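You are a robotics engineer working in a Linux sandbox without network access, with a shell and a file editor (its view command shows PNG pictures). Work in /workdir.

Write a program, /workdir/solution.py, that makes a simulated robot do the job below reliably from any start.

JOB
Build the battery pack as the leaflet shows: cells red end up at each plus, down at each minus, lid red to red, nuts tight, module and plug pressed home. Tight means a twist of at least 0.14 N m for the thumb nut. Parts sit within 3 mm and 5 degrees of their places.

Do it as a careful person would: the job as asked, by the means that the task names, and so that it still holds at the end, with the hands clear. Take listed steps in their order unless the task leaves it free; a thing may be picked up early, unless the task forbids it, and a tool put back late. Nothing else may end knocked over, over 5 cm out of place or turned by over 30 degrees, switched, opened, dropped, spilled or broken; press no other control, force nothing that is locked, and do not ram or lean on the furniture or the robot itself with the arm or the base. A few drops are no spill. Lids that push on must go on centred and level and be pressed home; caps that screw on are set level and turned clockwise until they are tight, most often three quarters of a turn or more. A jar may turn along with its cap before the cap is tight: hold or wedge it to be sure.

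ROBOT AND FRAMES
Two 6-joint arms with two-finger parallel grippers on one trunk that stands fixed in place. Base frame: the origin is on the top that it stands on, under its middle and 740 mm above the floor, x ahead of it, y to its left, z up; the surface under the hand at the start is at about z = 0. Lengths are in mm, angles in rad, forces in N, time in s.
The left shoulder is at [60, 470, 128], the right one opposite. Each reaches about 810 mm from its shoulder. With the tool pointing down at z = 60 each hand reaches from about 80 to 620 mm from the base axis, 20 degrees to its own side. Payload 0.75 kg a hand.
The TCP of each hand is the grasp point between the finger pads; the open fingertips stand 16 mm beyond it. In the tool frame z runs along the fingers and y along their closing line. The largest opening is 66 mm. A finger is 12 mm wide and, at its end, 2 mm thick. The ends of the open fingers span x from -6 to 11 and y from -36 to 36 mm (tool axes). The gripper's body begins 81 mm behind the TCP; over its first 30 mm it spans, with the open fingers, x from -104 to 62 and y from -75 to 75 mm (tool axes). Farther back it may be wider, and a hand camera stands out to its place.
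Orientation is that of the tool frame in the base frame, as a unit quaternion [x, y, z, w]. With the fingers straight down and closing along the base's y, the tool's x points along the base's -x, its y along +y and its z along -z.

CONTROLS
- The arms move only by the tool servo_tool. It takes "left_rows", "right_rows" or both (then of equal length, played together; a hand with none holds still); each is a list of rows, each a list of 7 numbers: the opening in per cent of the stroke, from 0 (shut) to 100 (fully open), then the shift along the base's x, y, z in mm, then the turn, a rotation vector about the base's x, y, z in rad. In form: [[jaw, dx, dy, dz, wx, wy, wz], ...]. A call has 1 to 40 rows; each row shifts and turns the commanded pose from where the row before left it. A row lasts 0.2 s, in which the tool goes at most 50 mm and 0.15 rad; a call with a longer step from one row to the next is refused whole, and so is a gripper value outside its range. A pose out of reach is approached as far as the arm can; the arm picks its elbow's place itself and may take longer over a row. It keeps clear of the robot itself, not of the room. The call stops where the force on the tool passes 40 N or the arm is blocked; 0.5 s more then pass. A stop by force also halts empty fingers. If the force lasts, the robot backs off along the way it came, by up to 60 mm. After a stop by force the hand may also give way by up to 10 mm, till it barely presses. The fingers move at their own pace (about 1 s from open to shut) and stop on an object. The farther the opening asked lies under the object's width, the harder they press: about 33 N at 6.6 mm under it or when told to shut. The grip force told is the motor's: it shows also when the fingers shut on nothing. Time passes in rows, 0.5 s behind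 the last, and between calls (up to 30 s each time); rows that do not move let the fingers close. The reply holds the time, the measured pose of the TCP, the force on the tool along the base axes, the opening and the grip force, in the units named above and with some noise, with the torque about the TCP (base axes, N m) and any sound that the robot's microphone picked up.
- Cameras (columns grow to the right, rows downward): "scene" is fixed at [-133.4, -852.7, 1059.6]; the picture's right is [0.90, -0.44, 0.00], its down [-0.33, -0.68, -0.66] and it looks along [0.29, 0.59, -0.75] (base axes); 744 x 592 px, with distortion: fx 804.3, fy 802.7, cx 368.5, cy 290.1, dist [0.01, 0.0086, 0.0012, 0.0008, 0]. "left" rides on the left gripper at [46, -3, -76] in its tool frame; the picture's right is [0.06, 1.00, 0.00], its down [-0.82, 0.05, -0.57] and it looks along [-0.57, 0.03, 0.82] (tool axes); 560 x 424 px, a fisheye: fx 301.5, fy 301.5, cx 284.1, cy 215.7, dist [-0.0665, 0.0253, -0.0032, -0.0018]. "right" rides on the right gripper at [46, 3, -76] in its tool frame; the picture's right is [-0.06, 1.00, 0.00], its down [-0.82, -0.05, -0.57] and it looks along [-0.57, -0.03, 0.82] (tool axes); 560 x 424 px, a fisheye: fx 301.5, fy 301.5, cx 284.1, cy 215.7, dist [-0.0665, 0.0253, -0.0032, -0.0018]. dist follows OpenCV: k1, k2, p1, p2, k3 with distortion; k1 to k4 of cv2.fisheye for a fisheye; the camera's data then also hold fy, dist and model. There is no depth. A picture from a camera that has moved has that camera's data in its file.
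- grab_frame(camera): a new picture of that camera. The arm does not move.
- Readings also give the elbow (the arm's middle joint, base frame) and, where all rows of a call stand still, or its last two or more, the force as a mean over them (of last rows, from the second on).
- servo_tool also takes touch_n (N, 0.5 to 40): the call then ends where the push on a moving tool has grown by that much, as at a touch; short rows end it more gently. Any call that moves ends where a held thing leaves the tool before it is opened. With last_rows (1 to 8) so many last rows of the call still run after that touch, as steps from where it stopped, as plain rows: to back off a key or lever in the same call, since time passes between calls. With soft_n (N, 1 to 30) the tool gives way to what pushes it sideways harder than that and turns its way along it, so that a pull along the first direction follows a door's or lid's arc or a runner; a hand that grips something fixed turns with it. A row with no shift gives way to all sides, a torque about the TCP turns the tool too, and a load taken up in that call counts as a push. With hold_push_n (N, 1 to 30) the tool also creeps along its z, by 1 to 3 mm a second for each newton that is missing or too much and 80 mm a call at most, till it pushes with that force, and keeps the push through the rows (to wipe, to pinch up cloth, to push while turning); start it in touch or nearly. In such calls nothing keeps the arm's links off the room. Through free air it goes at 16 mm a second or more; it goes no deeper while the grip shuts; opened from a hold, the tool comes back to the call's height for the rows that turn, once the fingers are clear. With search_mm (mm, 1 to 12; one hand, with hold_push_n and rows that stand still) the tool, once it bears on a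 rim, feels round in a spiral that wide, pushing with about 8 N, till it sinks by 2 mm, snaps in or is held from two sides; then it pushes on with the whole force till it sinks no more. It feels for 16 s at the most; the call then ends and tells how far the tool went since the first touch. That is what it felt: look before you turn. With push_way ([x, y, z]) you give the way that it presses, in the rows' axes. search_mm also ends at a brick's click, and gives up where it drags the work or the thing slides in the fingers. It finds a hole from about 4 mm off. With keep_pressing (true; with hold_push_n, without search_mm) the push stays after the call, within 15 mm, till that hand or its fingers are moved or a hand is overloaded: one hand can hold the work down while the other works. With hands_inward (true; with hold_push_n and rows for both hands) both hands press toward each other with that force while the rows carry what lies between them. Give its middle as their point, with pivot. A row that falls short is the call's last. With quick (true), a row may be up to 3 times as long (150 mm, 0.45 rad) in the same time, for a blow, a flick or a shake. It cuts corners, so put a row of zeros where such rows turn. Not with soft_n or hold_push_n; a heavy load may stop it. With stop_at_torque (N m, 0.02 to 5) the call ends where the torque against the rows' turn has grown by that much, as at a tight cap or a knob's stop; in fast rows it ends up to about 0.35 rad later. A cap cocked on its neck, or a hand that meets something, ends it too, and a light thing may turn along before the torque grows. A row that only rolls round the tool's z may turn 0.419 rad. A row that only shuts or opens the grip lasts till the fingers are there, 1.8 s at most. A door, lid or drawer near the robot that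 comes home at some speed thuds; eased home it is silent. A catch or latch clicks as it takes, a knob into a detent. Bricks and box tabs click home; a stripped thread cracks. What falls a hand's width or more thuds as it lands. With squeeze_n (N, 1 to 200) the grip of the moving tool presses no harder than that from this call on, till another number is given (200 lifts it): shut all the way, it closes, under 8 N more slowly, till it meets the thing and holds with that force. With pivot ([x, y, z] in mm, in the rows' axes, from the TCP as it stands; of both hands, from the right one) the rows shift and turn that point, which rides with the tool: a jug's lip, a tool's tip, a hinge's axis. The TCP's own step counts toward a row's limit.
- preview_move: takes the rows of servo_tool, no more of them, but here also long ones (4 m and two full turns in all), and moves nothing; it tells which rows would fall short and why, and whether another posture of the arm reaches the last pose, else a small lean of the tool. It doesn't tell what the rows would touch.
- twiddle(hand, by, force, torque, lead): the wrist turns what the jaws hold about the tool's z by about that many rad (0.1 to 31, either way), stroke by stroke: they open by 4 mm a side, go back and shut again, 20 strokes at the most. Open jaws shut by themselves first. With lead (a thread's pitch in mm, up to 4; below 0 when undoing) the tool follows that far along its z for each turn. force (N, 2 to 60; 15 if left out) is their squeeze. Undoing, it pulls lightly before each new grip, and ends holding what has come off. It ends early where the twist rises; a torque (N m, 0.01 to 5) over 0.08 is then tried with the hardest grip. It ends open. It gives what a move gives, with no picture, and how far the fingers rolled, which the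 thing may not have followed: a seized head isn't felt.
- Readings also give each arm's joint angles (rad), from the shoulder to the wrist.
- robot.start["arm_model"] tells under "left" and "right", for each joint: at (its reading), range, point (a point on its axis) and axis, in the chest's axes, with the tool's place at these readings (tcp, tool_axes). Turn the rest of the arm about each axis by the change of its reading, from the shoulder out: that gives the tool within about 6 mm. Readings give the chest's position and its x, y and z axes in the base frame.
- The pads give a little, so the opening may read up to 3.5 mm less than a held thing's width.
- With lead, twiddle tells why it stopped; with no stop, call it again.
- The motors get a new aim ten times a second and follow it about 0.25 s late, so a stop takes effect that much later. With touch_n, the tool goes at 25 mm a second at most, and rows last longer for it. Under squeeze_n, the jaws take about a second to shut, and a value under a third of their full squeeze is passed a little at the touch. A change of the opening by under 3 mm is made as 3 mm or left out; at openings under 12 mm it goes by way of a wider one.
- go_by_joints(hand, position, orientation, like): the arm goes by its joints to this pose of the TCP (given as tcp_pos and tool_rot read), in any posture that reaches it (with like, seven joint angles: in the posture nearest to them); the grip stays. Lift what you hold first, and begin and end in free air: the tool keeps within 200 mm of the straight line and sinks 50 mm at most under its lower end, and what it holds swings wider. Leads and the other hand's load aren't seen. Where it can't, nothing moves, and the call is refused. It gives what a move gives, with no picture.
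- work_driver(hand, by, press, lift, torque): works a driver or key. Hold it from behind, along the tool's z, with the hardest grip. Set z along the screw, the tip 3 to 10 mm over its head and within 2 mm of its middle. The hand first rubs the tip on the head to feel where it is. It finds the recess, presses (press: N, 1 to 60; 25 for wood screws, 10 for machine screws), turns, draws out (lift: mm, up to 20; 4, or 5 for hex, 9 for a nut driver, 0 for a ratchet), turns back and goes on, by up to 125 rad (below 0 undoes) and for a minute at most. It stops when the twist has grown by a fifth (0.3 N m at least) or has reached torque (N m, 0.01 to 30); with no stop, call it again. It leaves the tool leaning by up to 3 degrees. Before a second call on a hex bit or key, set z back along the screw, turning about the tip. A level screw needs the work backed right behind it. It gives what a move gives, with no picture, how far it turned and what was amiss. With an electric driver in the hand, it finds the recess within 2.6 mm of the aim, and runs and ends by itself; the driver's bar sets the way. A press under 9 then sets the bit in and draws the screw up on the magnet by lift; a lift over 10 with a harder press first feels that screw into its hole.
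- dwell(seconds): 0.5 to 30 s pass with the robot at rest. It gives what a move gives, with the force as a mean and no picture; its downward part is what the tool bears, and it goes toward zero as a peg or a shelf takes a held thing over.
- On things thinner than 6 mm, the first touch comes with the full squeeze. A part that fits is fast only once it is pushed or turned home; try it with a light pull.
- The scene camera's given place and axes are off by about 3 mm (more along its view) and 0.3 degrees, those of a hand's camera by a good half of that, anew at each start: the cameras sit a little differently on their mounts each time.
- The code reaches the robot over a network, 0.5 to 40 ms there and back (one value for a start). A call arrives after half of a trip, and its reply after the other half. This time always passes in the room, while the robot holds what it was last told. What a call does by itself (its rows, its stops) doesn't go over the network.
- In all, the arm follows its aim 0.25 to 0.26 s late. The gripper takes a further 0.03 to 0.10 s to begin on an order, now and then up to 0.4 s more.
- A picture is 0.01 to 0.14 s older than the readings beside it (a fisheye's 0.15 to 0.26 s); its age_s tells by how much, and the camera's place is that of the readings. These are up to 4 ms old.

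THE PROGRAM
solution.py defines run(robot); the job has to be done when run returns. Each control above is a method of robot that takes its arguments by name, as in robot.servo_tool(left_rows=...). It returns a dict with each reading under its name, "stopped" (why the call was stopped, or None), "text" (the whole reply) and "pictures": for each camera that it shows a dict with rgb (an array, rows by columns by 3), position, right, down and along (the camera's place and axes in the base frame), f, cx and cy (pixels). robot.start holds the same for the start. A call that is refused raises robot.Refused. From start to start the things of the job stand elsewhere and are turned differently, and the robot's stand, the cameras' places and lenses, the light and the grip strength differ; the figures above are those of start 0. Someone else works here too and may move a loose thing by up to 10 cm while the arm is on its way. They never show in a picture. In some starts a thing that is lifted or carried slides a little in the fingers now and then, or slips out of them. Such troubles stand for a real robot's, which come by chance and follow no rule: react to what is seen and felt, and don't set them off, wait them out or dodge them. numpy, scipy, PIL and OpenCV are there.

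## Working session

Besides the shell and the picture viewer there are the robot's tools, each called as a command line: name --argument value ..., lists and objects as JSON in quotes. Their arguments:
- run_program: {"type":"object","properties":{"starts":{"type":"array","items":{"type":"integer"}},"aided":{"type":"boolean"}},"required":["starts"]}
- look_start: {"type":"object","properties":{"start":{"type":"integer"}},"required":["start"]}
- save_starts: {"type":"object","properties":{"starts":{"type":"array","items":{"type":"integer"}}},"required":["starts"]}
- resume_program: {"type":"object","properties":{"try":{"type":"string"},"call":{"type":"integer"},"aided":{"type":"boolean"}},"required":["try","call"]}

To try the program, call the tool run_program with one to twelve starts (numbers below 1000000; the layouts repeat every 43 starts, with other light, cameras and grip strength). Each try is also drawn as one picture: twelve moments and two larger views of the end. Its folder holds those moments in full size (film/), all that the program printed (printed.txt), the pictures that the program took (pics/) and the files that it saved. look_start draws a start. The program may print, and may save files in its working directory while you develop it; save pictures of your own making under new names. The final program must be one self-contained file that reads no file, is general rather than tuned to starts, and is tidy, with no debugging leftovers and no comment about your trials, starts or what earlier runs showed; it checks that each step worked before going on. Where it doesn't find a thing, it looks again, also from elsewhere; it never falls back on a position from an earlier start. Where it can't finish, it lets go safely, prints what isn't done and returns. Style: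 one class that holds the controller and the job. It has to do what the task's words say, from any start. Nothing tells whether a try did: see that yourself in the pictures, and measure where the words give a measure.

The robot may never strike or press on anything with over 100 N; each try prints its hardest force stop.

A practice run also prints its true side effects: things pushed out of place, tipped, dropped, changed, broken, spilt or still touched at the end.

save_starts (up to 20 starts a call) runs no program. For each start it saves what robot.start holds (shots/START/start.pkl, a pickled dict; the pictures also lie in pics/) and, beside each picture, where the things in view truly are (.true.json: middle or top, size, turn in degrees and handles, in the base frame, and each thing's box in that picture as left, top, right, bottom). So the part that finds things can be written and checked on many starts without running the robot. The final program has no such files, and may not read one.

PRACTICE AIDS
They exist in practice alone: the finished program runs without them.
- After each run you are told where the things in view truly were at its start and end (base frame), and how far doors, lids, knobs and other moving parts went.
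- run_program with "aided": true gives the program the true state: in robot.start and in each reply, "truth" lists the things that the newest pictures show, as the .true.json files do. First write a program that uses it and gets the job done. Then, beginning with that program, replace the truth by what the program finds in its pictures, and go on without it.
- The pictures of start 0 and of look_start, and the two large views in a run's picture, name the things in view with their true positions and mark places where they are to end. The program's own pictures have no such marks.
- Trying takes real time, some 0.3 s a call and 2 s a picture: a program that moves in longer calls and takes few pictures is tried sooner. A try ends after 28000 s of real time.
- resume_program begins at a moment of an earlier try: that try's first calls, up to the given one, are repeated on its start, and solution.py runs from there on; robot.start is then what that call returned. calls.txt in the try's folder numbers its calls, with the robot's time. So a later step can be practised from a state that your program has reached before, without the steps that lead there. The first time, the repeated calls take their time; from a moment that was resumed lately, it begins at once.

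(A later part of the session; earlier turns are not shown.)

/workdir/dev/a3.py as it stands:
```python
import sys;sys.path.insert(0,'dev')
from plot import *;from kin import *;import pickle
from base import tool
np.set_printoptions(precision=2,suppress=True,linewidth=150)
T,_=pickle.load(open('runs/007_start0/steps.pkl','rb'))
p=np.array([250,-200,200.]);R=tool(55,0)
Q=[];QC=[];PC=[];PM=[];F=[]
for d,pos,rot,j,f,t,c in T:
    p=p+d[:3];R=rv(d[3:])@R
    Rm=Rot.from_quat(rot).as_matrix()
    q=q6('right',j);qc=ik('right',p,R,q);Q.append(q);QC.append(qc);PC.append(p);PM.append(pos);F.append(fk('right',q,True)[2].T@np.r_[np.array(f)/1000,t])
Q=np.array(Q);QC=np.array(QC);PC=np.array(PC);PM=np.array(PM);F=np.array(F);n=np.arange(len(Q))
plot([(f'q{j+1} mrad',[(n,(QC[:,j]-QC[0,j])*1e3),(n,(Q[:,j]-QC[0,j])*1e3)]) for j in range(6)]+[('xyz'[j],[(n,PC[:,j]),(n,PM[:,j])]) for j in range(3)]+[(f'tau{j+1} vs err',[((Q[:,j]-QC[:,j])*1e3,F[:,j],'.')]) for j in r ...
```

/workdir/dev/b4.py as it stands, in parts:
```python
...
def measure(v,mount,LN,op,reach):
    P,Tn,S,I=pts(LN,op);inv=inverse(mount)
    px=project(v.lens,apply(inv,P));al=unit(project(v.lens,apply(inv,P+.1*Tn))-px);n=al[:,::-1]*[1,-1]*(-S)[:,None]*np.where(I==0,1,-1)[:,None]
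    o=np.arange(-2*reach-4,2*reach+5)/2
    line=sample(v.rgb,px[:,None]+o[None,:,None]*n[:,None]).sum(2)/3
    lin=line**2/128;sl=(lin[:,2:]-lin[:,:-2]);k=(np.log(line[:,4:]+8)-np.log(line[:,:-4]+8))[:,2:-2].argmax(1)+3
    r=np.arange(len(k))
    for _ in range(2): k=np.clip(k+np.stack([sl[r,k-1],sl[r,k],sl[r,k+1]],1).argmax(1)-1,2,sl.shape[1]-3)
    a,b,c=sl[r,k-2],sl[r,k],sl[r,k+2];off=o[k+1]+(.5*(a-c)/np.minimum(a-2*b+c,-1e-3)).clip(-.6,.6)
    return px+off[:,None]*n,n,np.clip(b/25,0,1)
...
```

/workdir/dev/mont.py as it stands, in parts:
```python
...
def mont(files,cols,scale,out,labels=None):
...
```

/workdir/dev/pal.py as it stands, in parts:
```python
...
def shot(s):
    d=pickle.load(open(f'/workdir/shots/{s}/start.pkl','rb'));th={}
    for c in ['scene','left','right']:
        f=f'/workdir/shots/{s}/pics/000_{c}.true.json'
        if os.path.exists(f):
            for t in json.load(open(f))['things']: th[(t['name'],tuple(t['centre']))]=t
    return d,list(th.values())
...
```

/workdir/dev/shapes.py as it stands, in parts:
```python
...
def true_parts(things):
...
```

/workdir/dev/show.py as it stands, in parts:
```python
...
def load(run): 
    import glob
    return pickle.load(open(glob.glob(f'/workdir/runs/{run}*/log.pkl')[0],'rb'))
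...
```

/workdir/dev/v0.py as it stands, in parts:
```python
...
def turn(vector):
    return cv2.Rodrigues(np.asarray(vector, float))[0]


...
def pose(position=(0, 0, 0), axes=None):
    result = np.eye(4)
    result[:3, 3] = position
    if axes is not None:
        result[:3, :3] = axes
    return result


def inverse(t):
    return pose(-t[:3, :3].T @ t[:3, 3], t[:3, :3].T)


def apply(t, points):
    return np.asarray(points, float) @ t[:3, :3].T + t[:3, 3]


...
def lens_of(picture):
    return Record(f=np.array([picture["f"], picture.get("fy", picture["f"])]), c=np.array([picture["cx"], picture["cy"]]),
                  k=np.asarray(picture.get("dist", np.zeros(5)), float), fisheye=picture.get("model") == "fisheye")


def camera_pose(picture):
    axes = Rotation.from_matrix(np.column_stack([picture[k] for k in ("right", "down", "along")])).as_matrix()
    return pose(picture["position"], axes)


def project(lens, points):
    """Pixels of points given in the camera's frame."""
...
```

View /workdir/dev/m1.png

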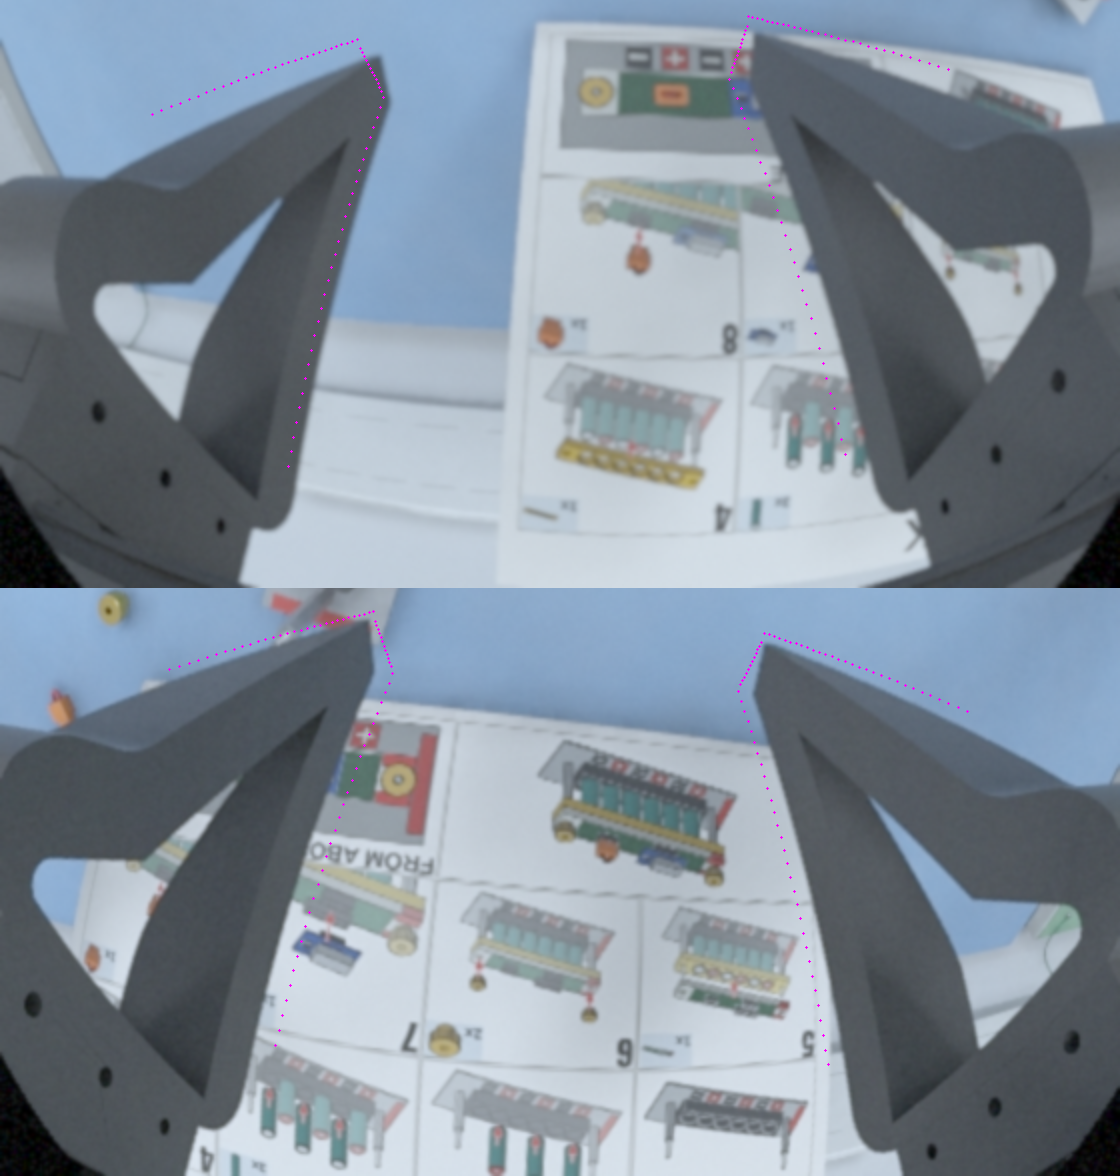

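```bash
cd /workdir; export OMP_NUM_THREADS=1; sed -i 's|\*(-S)\[:,None\]\*np.where(I==0,1,-1)\[:,None\]|;n=n*np.sign(((px-project(v.lens,apply(inv,np.c_[0*S+4,S*(op/2+5),0*S])))*n).sum(1))[:,None]|' dev/b4.py; python dev/b4.py
```

```text
0 4.303707230836155 12.258294522762302
1 0.16284747421740875 3.6573812142014406
2 0.09920425526797025 1.477190607693044
3 0.0890299174934551 0.5674201585352464
4 0.08537833578884495 0.4015256650745954
5 0.08036259375512275 0.20855174958706865
6 0.07773949019610171 0.20996675640345341
7 0.07619730755687207 0.2025540769100177
[[[8.53, 3.82, 15.0], [17.44, 21.1, -28.0]], [[9.0, 0.06, 16.51], [0.7, -0.15, 16.09]], [[-1.88, 0.05, 15.0], [-23.52, 6.07, -45.0]]]
[ 0.39 -0.   -0.   -0.    0.    0.  ] [1.19 1.19 2.6  0.   0.   0.  ] [0.07 0.1  0.12] [0.22 0.17 0.15 0.   0.   0.  ]
0 left [-1.53 -0.4   0.43 -0.   -0.11 -0.25]
0 right [-3.14 -2.51  3.13  0.11 -0.13  0.09]
4 left [ 1.37 -0.4  -2.95 -0.14 -0.   -0.1 ]
4 right [ 1.2  -1.56 -0.8   0.03  0.03 -0.04]
21 left [-0.82  1.03  2.72 -0.02 -0.04 -0.21]
21 right [ 2.14  1.49 -3.2   0.04 -0.02 -0.04]
28 left [-2.3   1.85  2.27 -0.24 -0.11  0.06]
28 right [ 1.14  1.48 -1.46 -0.09  0.02  0.15]
35 left [-1.28  1.55 -2.26 -0.08  0.09 -0.05]
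35 right [ 1.51 -0.56 -3.23  0.03  0.05  0.09]
-1 left [-1.04 -0.52  0.02  0.03 -0.   -0.38]
-1 right [-2.67 -2.86  2.78  0.09 -0.01  0.15]
```

View /workdir/dev/m1.png

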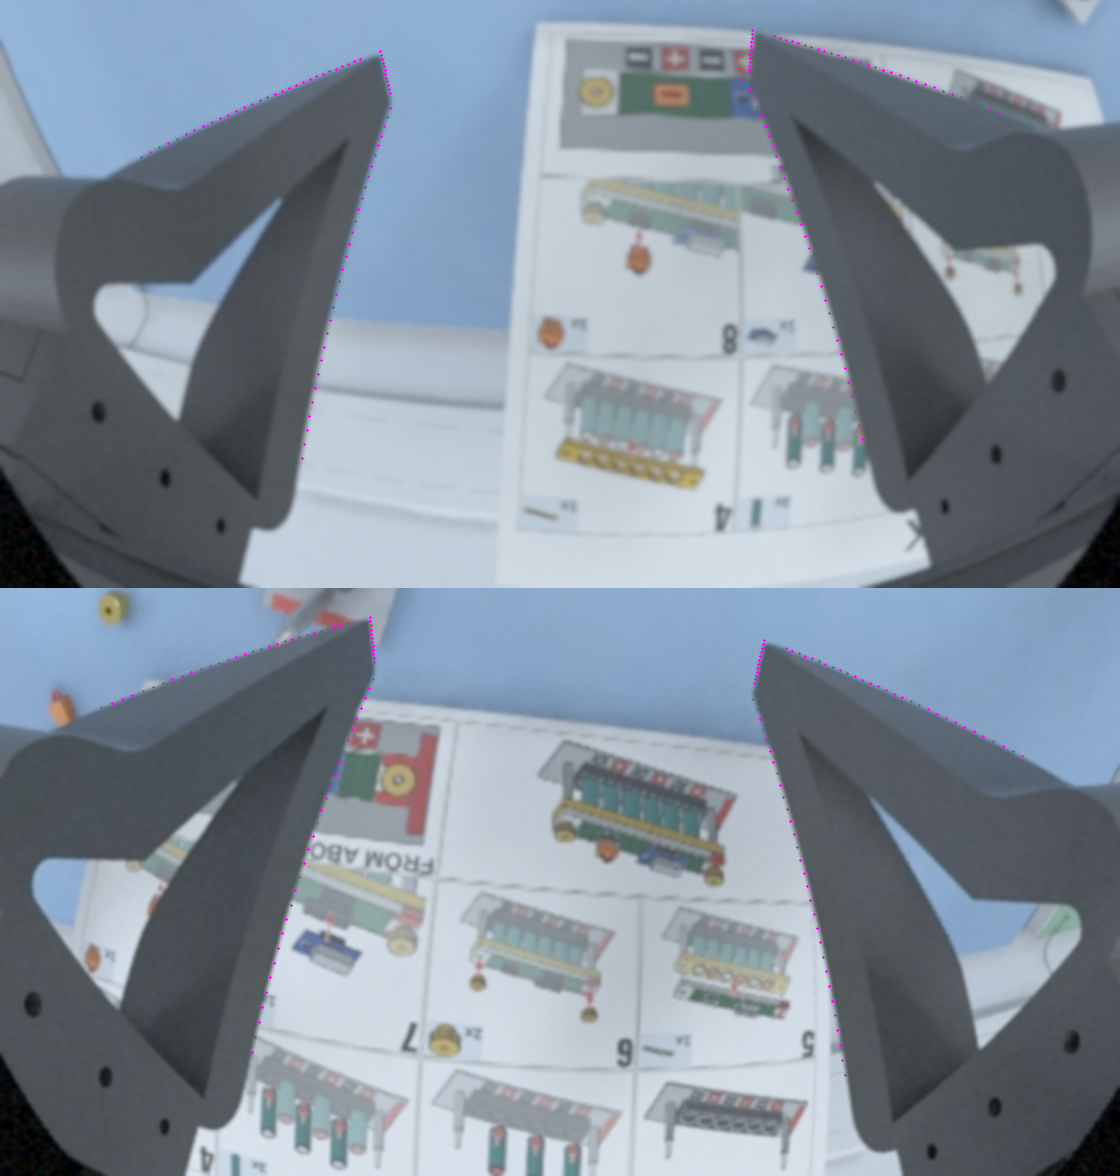

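```bash
cd /workdir; export OMP_NUM_THREADS=1; cat > dev/b5.py <<'E'
from pal import *
for s in range(47):
    d,th=shot(s)
    P=true_parts(th);c=[T for k,T in P if k=='cradle']
    if not c: continue
    T=c[0];o=[]
    for x in (-79,79):
        p=apply(T,[x,0,305]);o.append([int(np.linalg.norm(p-[60,y,128])) for y in (470,-470)])
    lf=[t for t in th if 'leaflet' in t['name']]
    print(s,T[:2,3].round(),round(np.degrees(np.arctan2(T[1,0],T[0,0]))),o,[(t['centre'],t['yaw'],t['size']) for t in lf][:1], '!!' if max(min(a) for a in o)>590 else '')
ims=[]
for s in (3,5,7,11,14,16):
    ims.append(shot(s)[0]['pictures']['scene']['rgb'][:,:,::-1].copy())
mont(ims,3,.85,'dev/m1.png',[3,5,7,11,14,16])
E
python dev/b5.py
```

```text
0 [ 189. -118.] -142 [[599, 477], [664, 357]] [([558.0, -91.0, 133.0], -84.0, [420.0, 193.0, 265.0])] 
1 [ 200. -100.] -177 [[632, 468], [603, 410]] [([549.0, -175.0, 133.0], -95.0, [420.0, 193.0, 265.0])] 
3 [184.  -7.] -169 [[534, 548], [524, 483]] [([480.0, 143.0, 133.0], -100.0, [420.0, 193.0, 265.0])] 
4 [246.  34.] -90 [[439, 637], [575, 496]] [([550.0, 44.0, 133.0], -94.0, [420.0, 193.0, 265.0])] 
5 [229. -11.] 39 [[569, 458], [520, 585]] [([552.0, 9.0, 133.0], -86.0, [420.0, 193.0, 265.0])] 
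6 [175. -32.] 36 [[578, 432], [520, 545]] [([507.0, 24.0, 133.0], -94.0, [420.0, 193.0, 265.0])] 
7 [241.  64.] 63 [[528, 517], [437, 666]] [([495.0, 144.0, 133.0], -86.0, [420.0, 193.0, 265.0])] 
10 [442. 349.] -53 [[382, 959], [499, 887]] [([528.0, -28.0, 133.0], -95.0, [420.0, 193.0, 265.0])] 
11 [167. -29.] -176 [[556, 515], [535, 470]] [([437.0, 81.0, 133.0], -90.0, [420.0, 193.0, 265.0])] 
14 [213.   6.] -95 [[453, 603], [589, 458]] [([548.0, 55.0, 133.0], -94.0, [420.0, 193.0, 265.0])] 
15 [152. 105.] 84 [[484, 533], [351, 684]] [([488.0, 124.0, 133.0], -96.0, [420.0, 193.0, 265.0])] 
16 [239. 152.] -3 [[373, 658], [449, 692]] [([549.0, 142.0, 133.0], -91.0, [420.0, 193.0, 265.0])] 
17 [294.  89.] -90 [[421, 702], [545, 562]] [([494.0, 174.0, 133.0], -89.0, [420.0, 193.0, 265.0])] 
18 [198.  76.] 134 [[521, 554], [389, 633]] [([511.0, 70.0, 133.0], -86.0, [420.0, 193.0, 265.0])] 
19 [169.  44.] 171 [[508, 563], [450, 556]] [([539.0, -4.0, 133.0], -93.0, [420.0, 193.0, 265.0])] 
20 [335. -77.] -95 [[574, 577], [703, 449]] [([536.0, -10.0, 133.0], -82.0, [420.0, 193.0, 265.0])] 
21 [299.  63.] 159 [[564, 619], [449, 611]] [([537.0, 96.0, 133.0], -95.0, [420.0, 193.0, 265.0])] 
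22 [164.  37.] -18 [[446, 560], [522, 544]] [([534.0, 124.0, 133.0], -83.0, [420.0, 193.0, 265.0])] 
23 [247.  23.] 90 [[585, 487], [449, 627]] [([523.0, 108.0, 133.0], -93.0, [420.0, 193.0, 265.0])] 
24 [289. -16.] -85 [[496, 603], [637, 477]] [([516.0, 106.0, 133.0], -81.0, [420.0, 193.0, 265.0])] 
25 [256.  32.] -107 [[459, 642], [570, 493]] [([519.0, 40.0, 133.0], -91.0, [420.0, 193.0, 265.0])] 
26 [262.  80.] 179 [[513, 641], [444, 592]] [([528.0, 24.0, 133.0], -90.0, [420.0, 193.0, 265.0])] 
27 [288. -29.] 180 [[612, 565], [550, 498]] [([528.0, -38.0, 133.0], -98.0, [420.0, 193.0, 265.0])] 
28 [267.  36.] 102 [[585, 514], [441, 638]] [([559.0, 2.0, 133.0], -90.0, [420.0, 193.0, 265.0])] 
29 [184.   6.] -115 [[458, 596], [571, 450]] [([492.0, 26.0, 133.0], -94.0, [420.0, 193.0, 265.0])] 
30 [289. -45.] 20 [[590, 462], [601, 572]] [([531.0, -51.0, 133.0], -92.0, [420.0, 193.0, 265.0])] 
31 [222.   0.] 178 [[559, 554], [506, 511]] [([545.0, 41.0, 133.0], -89.0, [420.0, 193.0, 265.0])] 
32 [176.  81.] 111 [[516, 529], [372, 655]] [([559.0, 116.0, 133.0], -97.0, [420.0, 193.0, 265.0])] 
33 [136.  75.] -96 [[372, 653], [510, 503]] [([502.0, 84.0, 133.0], -81.0, [420.0, 193.0, 265.0])] 
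34 [179.  27.] 63 [[549, 469], [440, 614]] [([551.0, 27.0, 133.0], -92.0, [420.0, 193.0, 265.0])] 
35 [230.   5.] -14 [[488, 533], [571, 547]] [([530.0, 46.0, 133.0], -93.0, [420.0, 193.0, 265.0])] 
36 [204.  34.] -40 [[432, 588], [556, 527]] [([559.0, -3.0, 133.0], -99.0, [420.0, 193.0, 265.0])] 
37 [251.  -1.] 109 [[613, 483], [464, 595]] [([538.0, 105.0, 133.0], -87.0, [420.0, 193.0, 265.0])] 
38 [313. -89.] -93 [[572, 555], [707, 429]] [] 
39 [139. 151.] -21 [[340, 673], [418, 637]] [([556.0, 211.0, 133.0], -83.0, [420.0, 193.0, 265.0])] 
40 [124.  -5.] 95 [[585, 430], [437, 574]] [([561.0, 156.0, 133.0], -90.0, [420.0, 193.0, 265.0])] 
41 [223. -33.] -89 [[487, 568], [630, 431]] [([494.0, 28.0, 133.0], -79.0, [420.0, 193.0, 265.0])] 
42 [257.  81.] -86 [[405, 681], [539, 543]] [([536.0, 95.0, 133.0], -96.0, [420.0, 193.0, 265.0])] 
43 [ 189. -118.] -142 [[599, 477], [664, 357]] [([558.0, -91.0, 133.0], -84.0, [420.0, 193.0, 265.0])] 
44 [ 200. -100.] -177 [[632, 468], [603, 410]] [([549.0, -175.0, 133.0], -95.0, [420.0, 193.0, 265.0])] 
46 [184.  -7.] -169 [[534, 548], [524, 483]] [([480.0, 143.0, 133.0], -100.0, [420.0, 193.0, 265.0])] 
```

View /workdir/dev/m1.png

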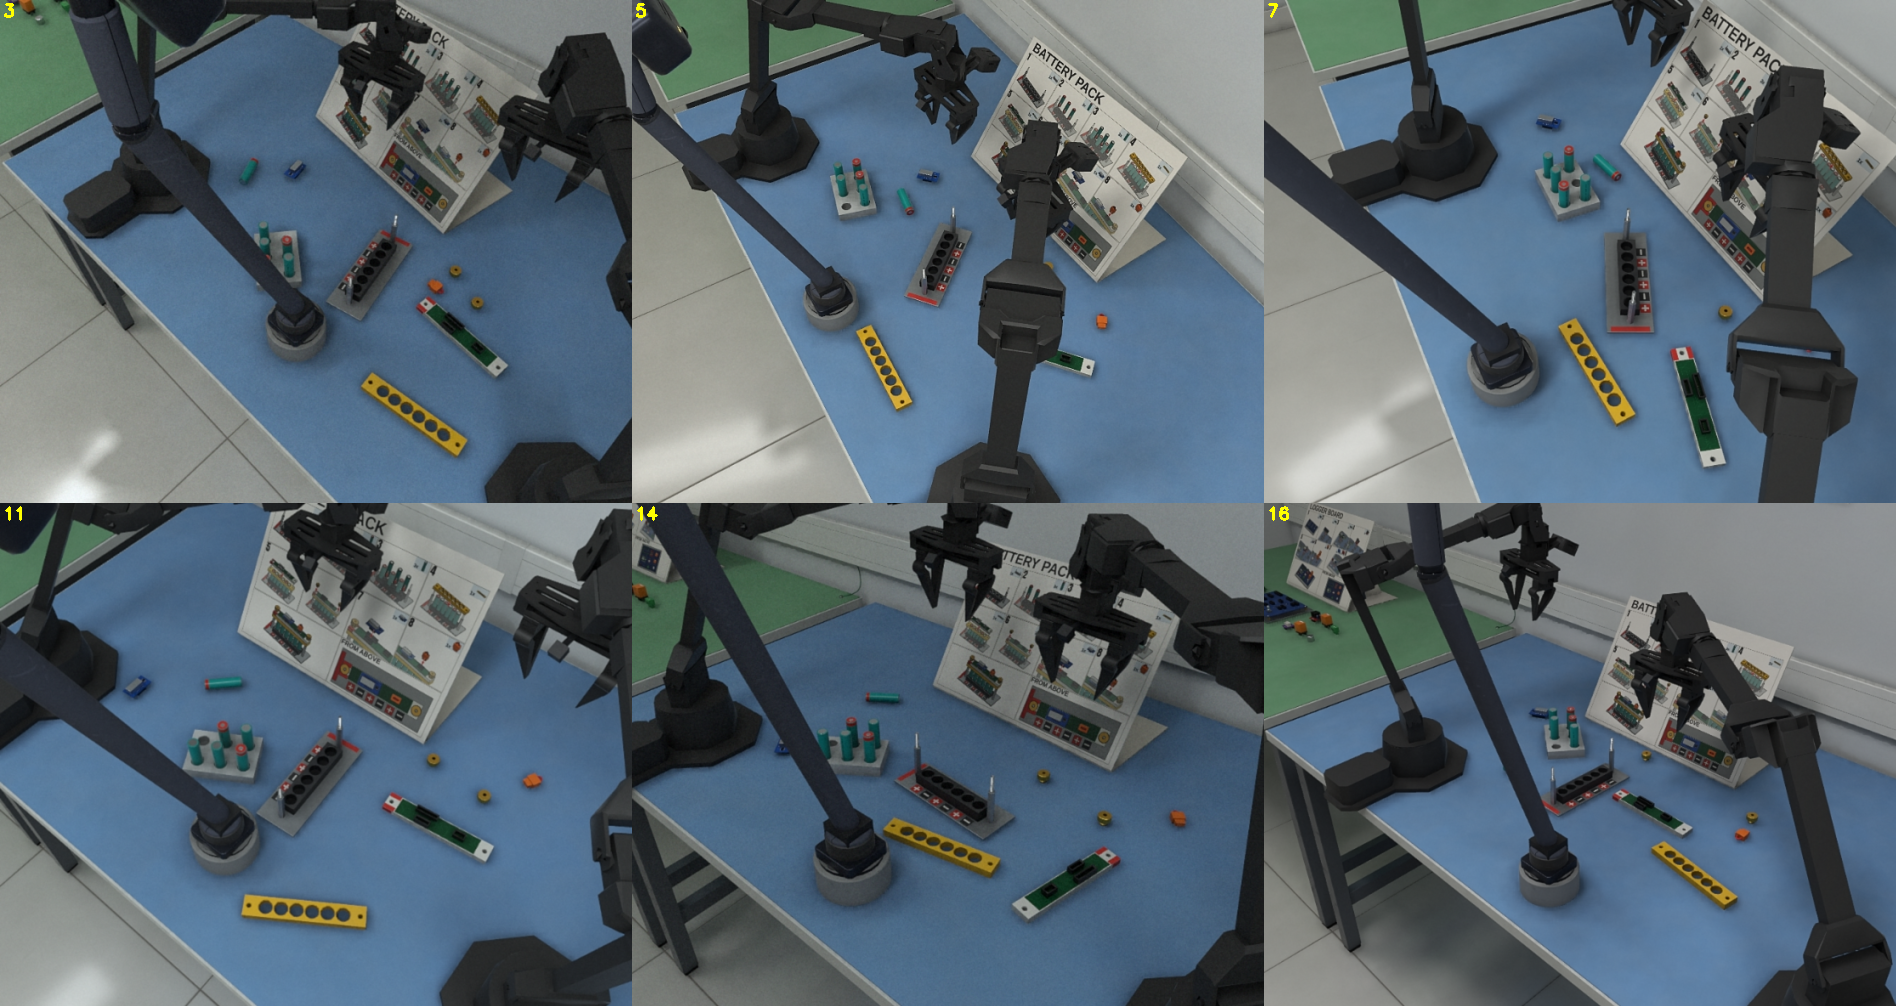

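```bash
cd /workdir; export OMP_NUM_THREADS=1; cat > dev/b6.py <<'E'
from pal import *
ims=[]
for s in (3,5,14,16):
    d,th=shot(s);p=d['pictures']['scene'];im=np.clip(255*(p['rgb'][:,:,::-1]/255.)**.6,0,255).astype(np.uint8);inv=inverse(camera_pose(p));ln=lens_of(p)
    def line(P,c): cv2.polylines(im,[(project(ln,apply(inv,P))*16).astype(np.int32)],False,c,1,cv2.LINE_AA,4)
    a=np.linspace(0,6.3,30)
    for z,r in ((0,47),(40,47),(100,22),(200,22),(300,22),(400,22),(500,22)): line(np.c_[r*np.cos(a),r*np.sin(a),0*a+z],(0,255,255))
    for y in (470,-470):
        for z,r in ((10,110),(70,70)): line(np.c_[60+r*np.cos(a),y+r*np.sin(a),0*a+z],(0,255,255))
    t=[t for t in th if 'leaflet' in t['name']][0];T=pose(t['centre'][:2]+[0],turn([0,0,np.radians(t['yaw'])]))
    line(apply(T,[[-210,-96.5,0],[210,-96.5,0],[210,25,265],[-210,25,265],[-210,-96.5,0],[-210,96.5,0],[210,96.5,0],[210,-96.5,0]]),(255,0,255))
    ims.append(im)
mont(ims,2,1.15,'dev/m1.png')
E
python dev/b6.py
```

```text
(no output)
```

View /workdir/dev/m1.png

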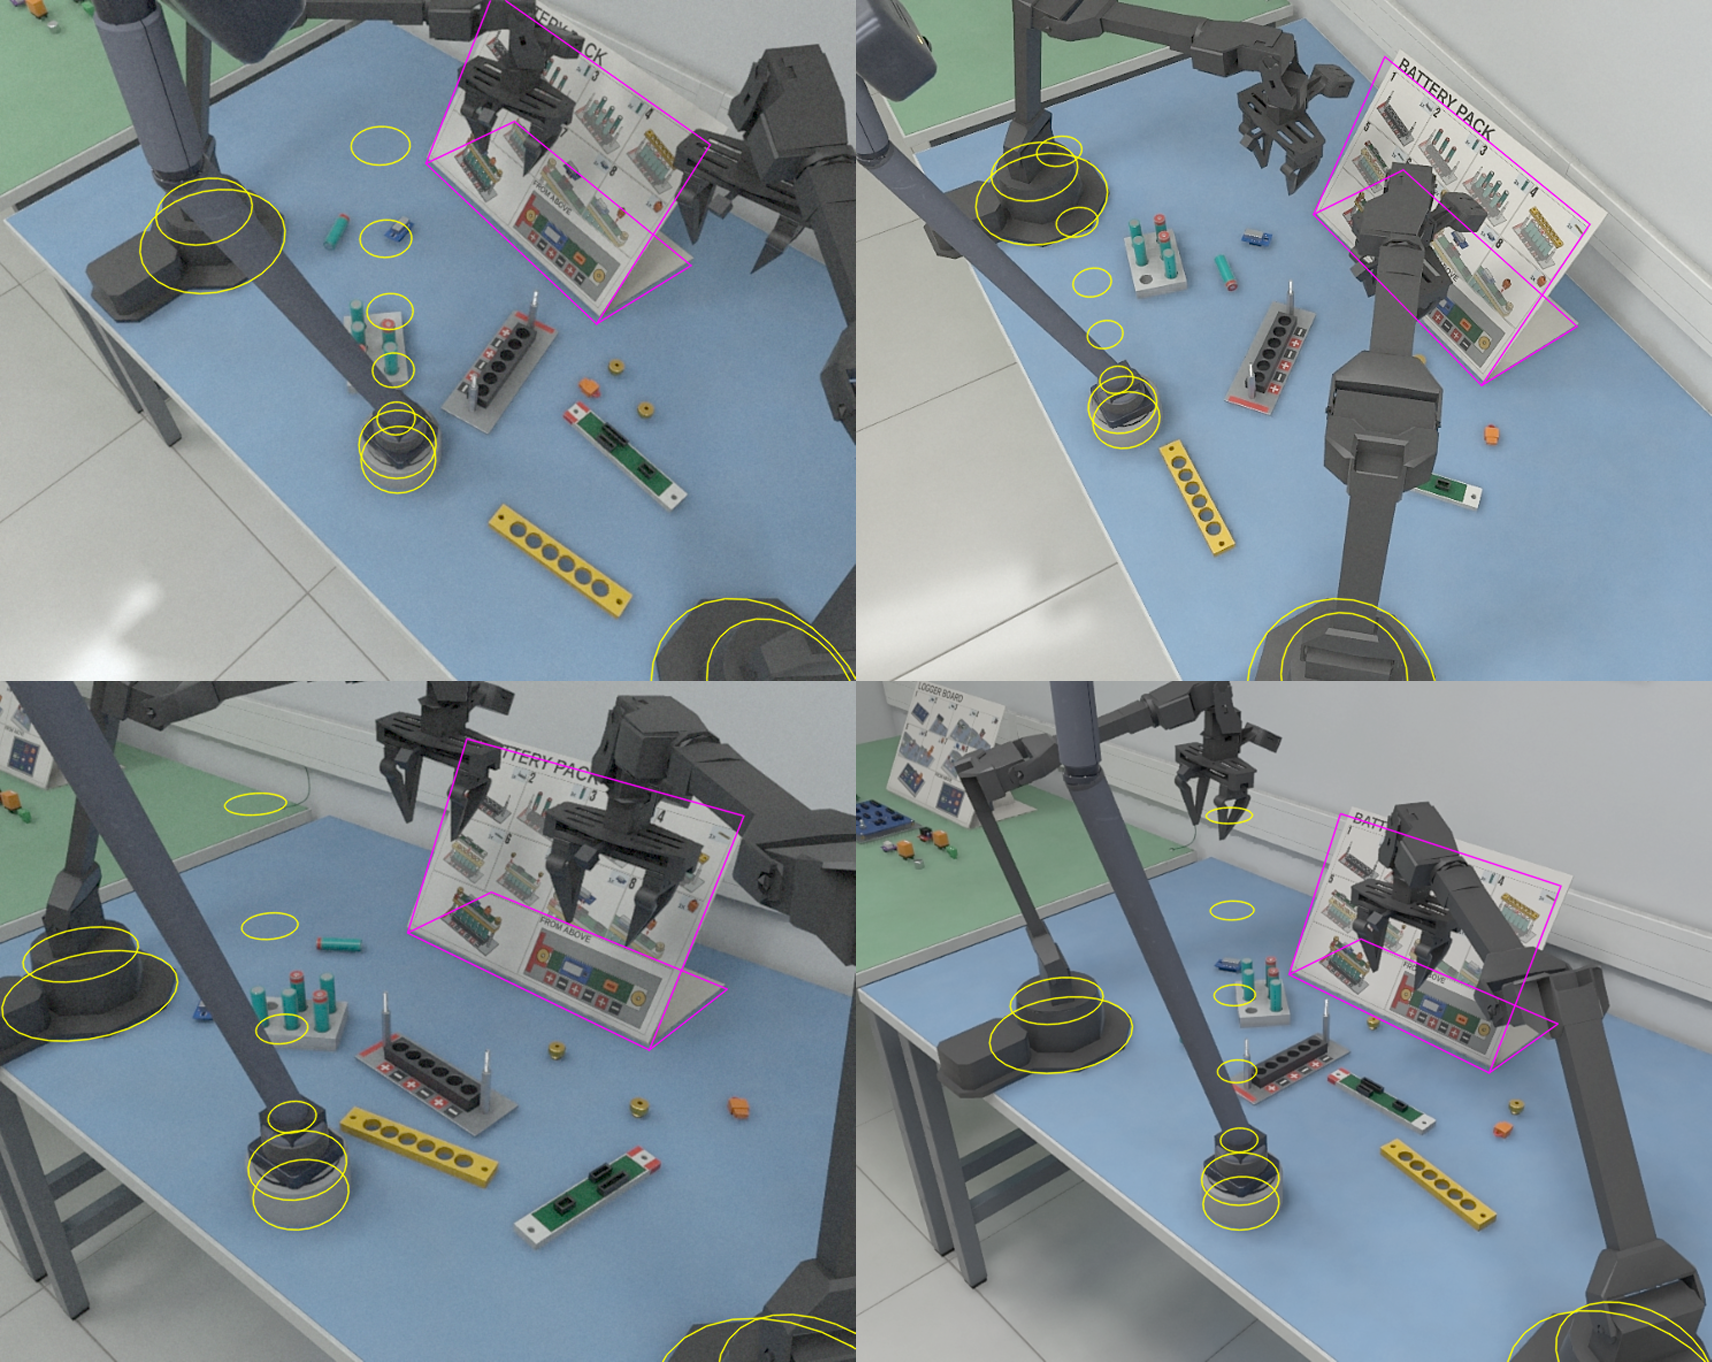

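```bash
cd /workdir; export OMP_NUM_THREADS=1; cat dev/e3.py; cat >> dev/a3.py <<'E'
for j in range(6):
    e=(QC[:,j]-Q[:,j]);a,b=np.polyfit(e,F[:,j],1);print(j,a,b,np.std(F[:,j]-a*e-b),np.std(F[:,j]-a*e-b)/a*1e3)
E
python dev/a3.py
```

```text
def run(robot):
    x=X(robot)
    x.move('left',[250,300,260],tool(-40,0))
    T=[]
    cmd=np.zeros(6)
    def step(d,n=1):
        r=x.call('servo_tool',right_rows=[[100,*d]]*n)
        T.append((np.array(d)*n,r['right_tcp_pos'],r['right_tool_rot'],r['right_joint angles'],r['right_force'],r['right_torque'],r['clock']))
    x.move('right',[250,-200,200],tool(55,0))
    step([0]*6)
    for i in range(3): step([0]*6,5)
    x.call('dwell',seconds=10); step([0]*6)
    for ax,sz in ((0,1),(1,1),(2,1),(3,.005),(4,.005),(5,.005)):
        for sg in (1,-1,-1,1):
            for i in range(9):
                d=[0]*6;d[ax]=sg*sz;step(d)
    pickle.dump((T,robot.start['right_tcp_pos']),open('steps.pkl','wb'))
    x.move('right',[150,-500,110],tool(55,-30))
    x.move('left',[250,450,110],tool(-40,-30))
    for j in (100,80,60,45,30,20,10,0):
        r=x.call('servo_tool',right_rows=[[j,0,0,0,0,0,0]]*3,left_rows=[[j,0,0,0,0,0,0]]*3)
        print(j,r['right_grip_width'],r['left_grip_width'],r['right_finger_force'],r['clock'])
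        x.snap('right','f');x.snap('left','fl')
    x.save()
0 -16.511691446892318 0.11742824830185182 0.16756836127468314 -10.148467333806758
1 9.542502264962298 0.0547675952629925 0.2587022471683201 27.110525099712113
2 -117.07038699559985 0.13057702924410844 0.3573066818067883 -3.0520671450434165
3 5.468035677240974 0.05074159419716917 0.1145430772476338 20.947756014903913
4 62.120466833784576 0.43940088592604126 0.4173406568387555 6.71824727195679
5 -5.086376387549362 0.04354315049908855 0.028229004164221454 -5.549924349547067
```

View /workdir/dev/m1.png

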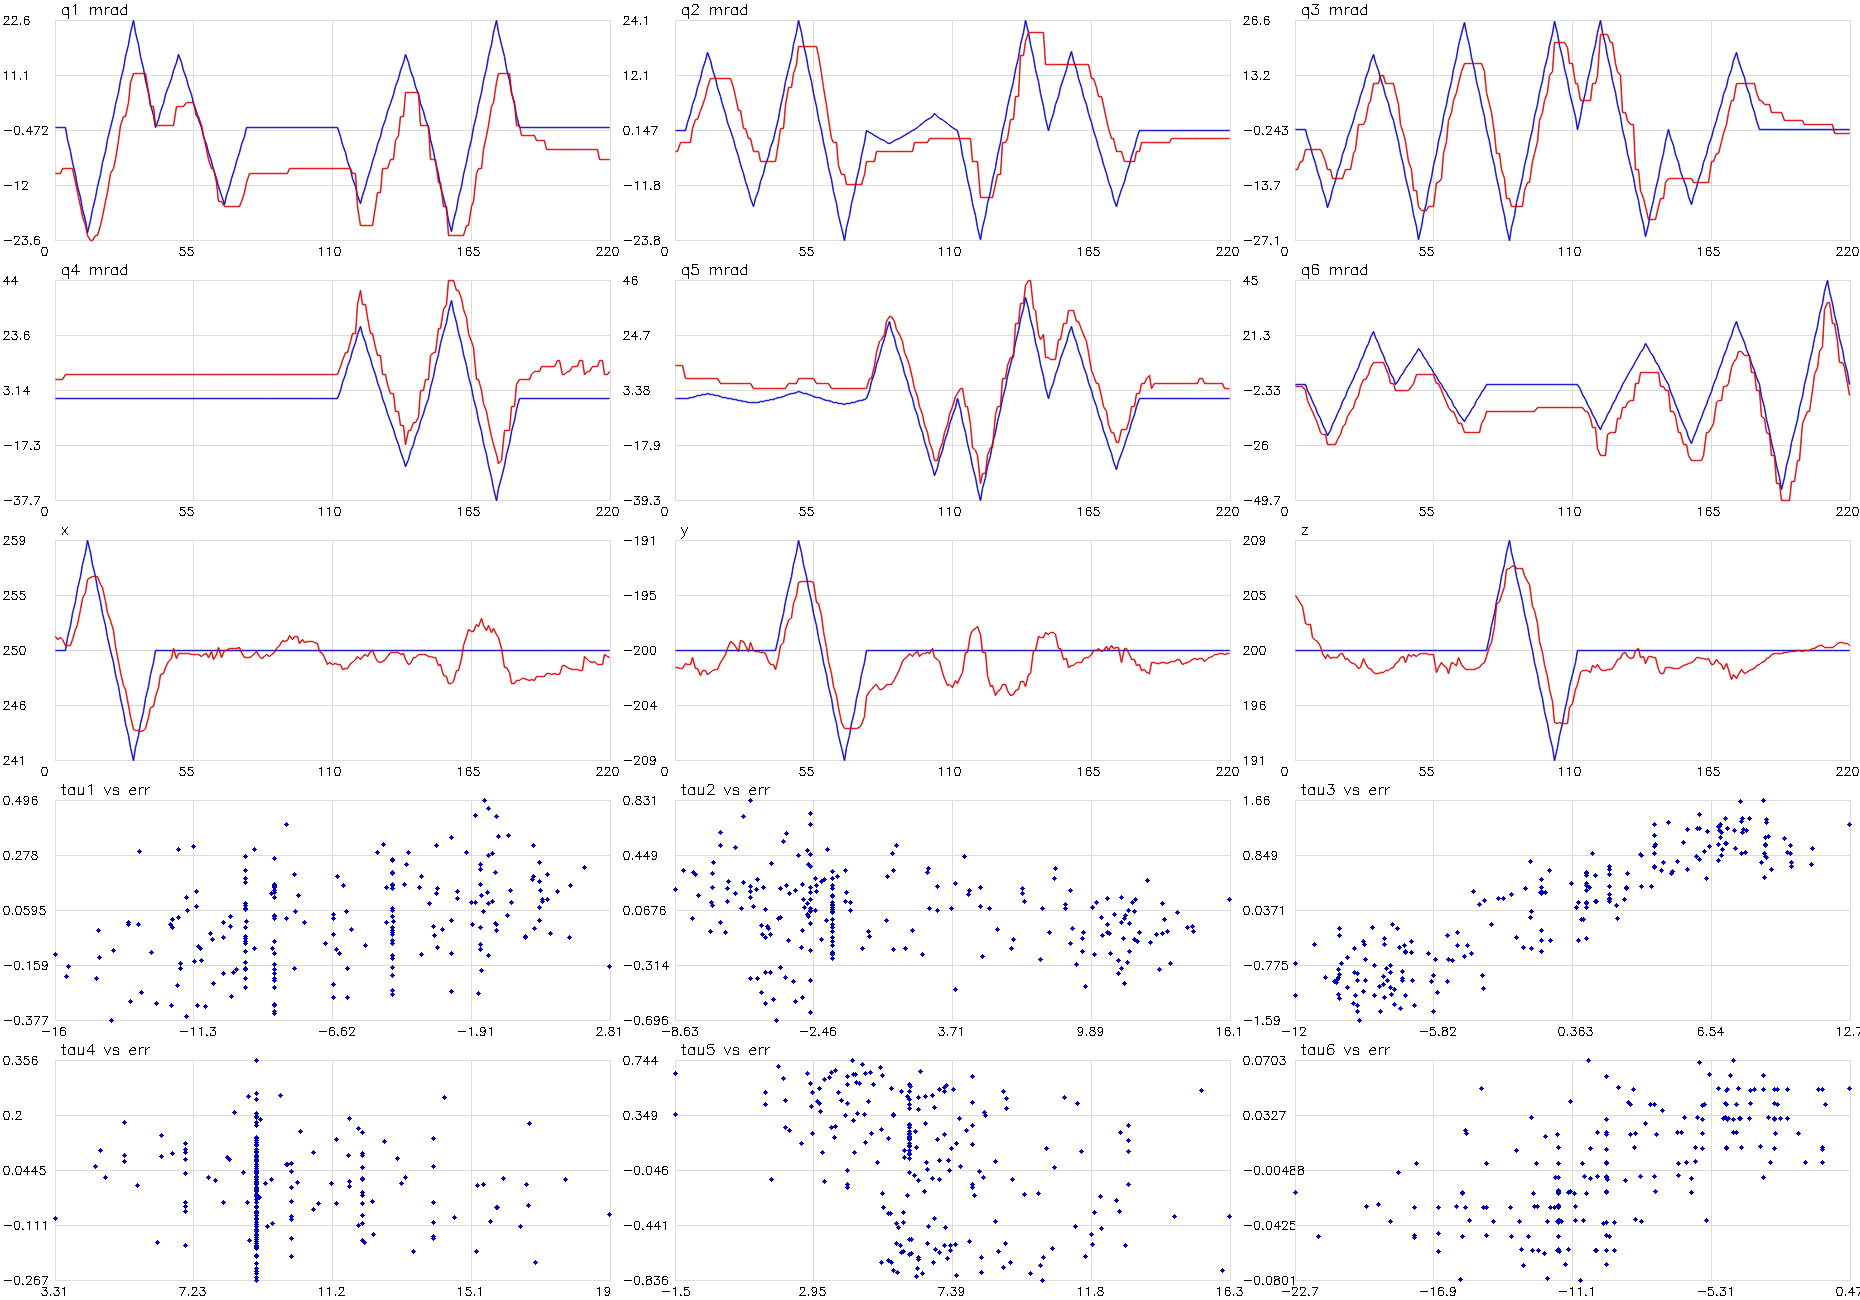

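```bash
cd /workdir; ls runs; ls runs/008_start4 runs/008_start4/pics | head -30; head -c 700 runs/008_start4/calls.txt; cat runs/008_start4/pics/*right.json | head -c 900; python - <<'E'
import pickle,json
d=pickle.load(open('shots/4/start.pkl','rb'));print({k:v for k,v in d['pictures']['left'].items() if k!='rgb'})
print(json.load(open('shots/3/pics/000_scene.true.json'))['things'][:5])
import numpy as np
m,r=pickle.load(open('dev/pal.pkl','rb'));print(m.round(3).tolist())
E
```

```text
002_start1
005_start0
006_start0
007_start0
008_start21
008_start28
008_start35
008_start4
runs/008_start4:
calls.txt
film
film.png
log.pkl
pics
printed.txt
solution.py

runs/008_start4/pics:
000_left.json
000_left.png
000_right.json
000_right.png
000_scene.json
000_scene.png
003_scene.json
003_scene.png
006_right.json
006_right.png
010_right.json
010_right.png
013_right.json
013_right.png
016_right.json
016_right.png
020_right.json
020_right.png
023_right.json
023_right.png
1 2.4 s servo_tool
2 4.9 s servo_tool
3 4.9 s grab_frame
4 6.6 s servo_tool
5 8.9 s servo_tool
6 8.9 s grab_frame
7 9.6 s servo_tool
8 10.8 s servo_tool
9 10.8 s grab_frame
10 11.5 s servo_tool
11 12.6 s servo_tool
12 12.6 s grab_frame
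13 13.3 s servo_tool
14 14.4 s servo_tool
15 14.4 s grab_frame
16 15.2 s servo_tool
17 16.3 s servo_tool
18 16.3 s grab_frame
19 17.0 s servo_tool
20 18.1 s servo_tool
21 18.1 s grab_frame
22 18.8 s servo_tool
23 19.9 s servo_tool
24 19.9 s grab_frame
25 21.5 s servo_tool
26 24.2 s servo_tool
27 24.2 s grab_frame
28 26.7 s servo_tool
29 29.2 s servo_tool
30 29.2 s grab_frame
31 31.4 s servo_tool
32 33.5 s servo_tool
33 33.5 s grab_frame
34 35.2 s servo_tool
35{"position": [283.7, -125.4, 351.5], "right": [0.0551, 0.9984, -0.0173], "down": [0.8253, -0.0358, 0.5635], "along": [0.562, -0.0453, -0.8258], "f": 301.5, "cx": 284.1, "cy": 215.7, "fy": 301.5, "dist": [-0.0665, 0.0253, -0.0032, -0.0018], "model": "fisheye", "age_s": 0.234}{"position": [143.0, -103.2, 214.3], "right": [-0.9055, 0.3585, -0.227], "down": [-0.0189, 0.5003, 0.8656], "along": [0.4239, 0.7881, -0.4463], "f": 301.5, "cx": 284.1, "cy": 215.7, "fy": 301.5, "dist": [-0.0665, 0.0253, -0.0032, -0.0018], "model": "fisheye", "age_s": 0.231}{"position": [143.0, -104.9, 210.3], "right": [-0.8977, 0.3804, -0.2223], "down": [-0.0041, 0.4974, 0.8675], "along": [0.4405, 0.7797, -0.445], "f": 301.5, "cx": 284.1, "cy": 215.7, "fy": 301.5, "dist": [-0.0665, 0.0253, -0.0032, -0.0018], "model": "fisheye", "age_s": 0.233}{"position": [135.3, -96.2, 218.3], "right": [-0.9058, 0.3631, -0.2179], "d{'position': array([274.3, 147.5, 351.6]), 'right': array([-0.0525,  0.9984,  0.0166]), 'down': array([0.8258, 0.034 , 0.5629]), 'along': array([ 0.5615,  0.0433, -0.8263]), 'f': 301.5, 'cx': 284.1, 'cy': 215.7, 'fy': 301.5, 'dist': array([-0.0665,  0.0253, -0.0032, -0.0018]), 'model': 'fisheye', 'age_s': 0.185}
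[{'name': 'cell cradle', 'centre': [184.0, -7.0, 45.0], 'size': [196.0, 72.0, 91.0], 'yaw': -169.0, 'tilt': 0, 'foot_top_z': [0.0, 91.0], 'box': [383, 251, 486, 379]}, {'name': 'teal cell', 'centre': [97.0, 120.0, 38.0], 'size': [18.0, 18.0, 65.0], 'yaw': -130.0, 'tilt': 0, 'foot_top_z': [5.0, 70.0], 'box': [331, 277, 345, 301]}, {'name': 'teal cell', 'centre': [90.0, 175.0, 38.0], 'size': [18.0, 18.0, 65.0], 'yaw': -80.0, 'tilt': 180, 'foot_top_z': [5.0, 70.0], 'box': [304, 260, 318, 286]}, {'name': 'teal cell', 'centre': [66.0, 146.0, 38.0], 'size': [18.0, 18.0, 65.0], 'yaw': 20.0, 'tilt': 180, 'foot_top_z': [5.0, 70.0], 'box': [305, 279, 319, 304]}, {'name': 'teal cell', 'centre': [196.0, 341.0, 9.0], 'size': [18.0, 18.0, 65.0], 'yaw': -158.0, 'tilt': 90, 'foot_top_z': [0.0, 18.0], 'box': [281, 186, 304, 217]}]
[[5.757, -0.09, 0.124], [5.923, -0.036, 0.046], [5.178, -0.033, 0.044], [5.616, 0.254, 0.021], [6.199, -0.025, 0.032], [5.862, 0.043, -0.202], [5.049, -0.214, -0.083], [5.472, -0.213, 0.041], [5.599, 0.03, -0.159], [5.657, 0.19, -0.092], [5.443, -0.115, 0.266], [5.944, -0.041, 0.043], [5.273, -0.034, 0.04], [4.226, -0.029, 0.041], [0.0, 0.0, 0.0]]
```

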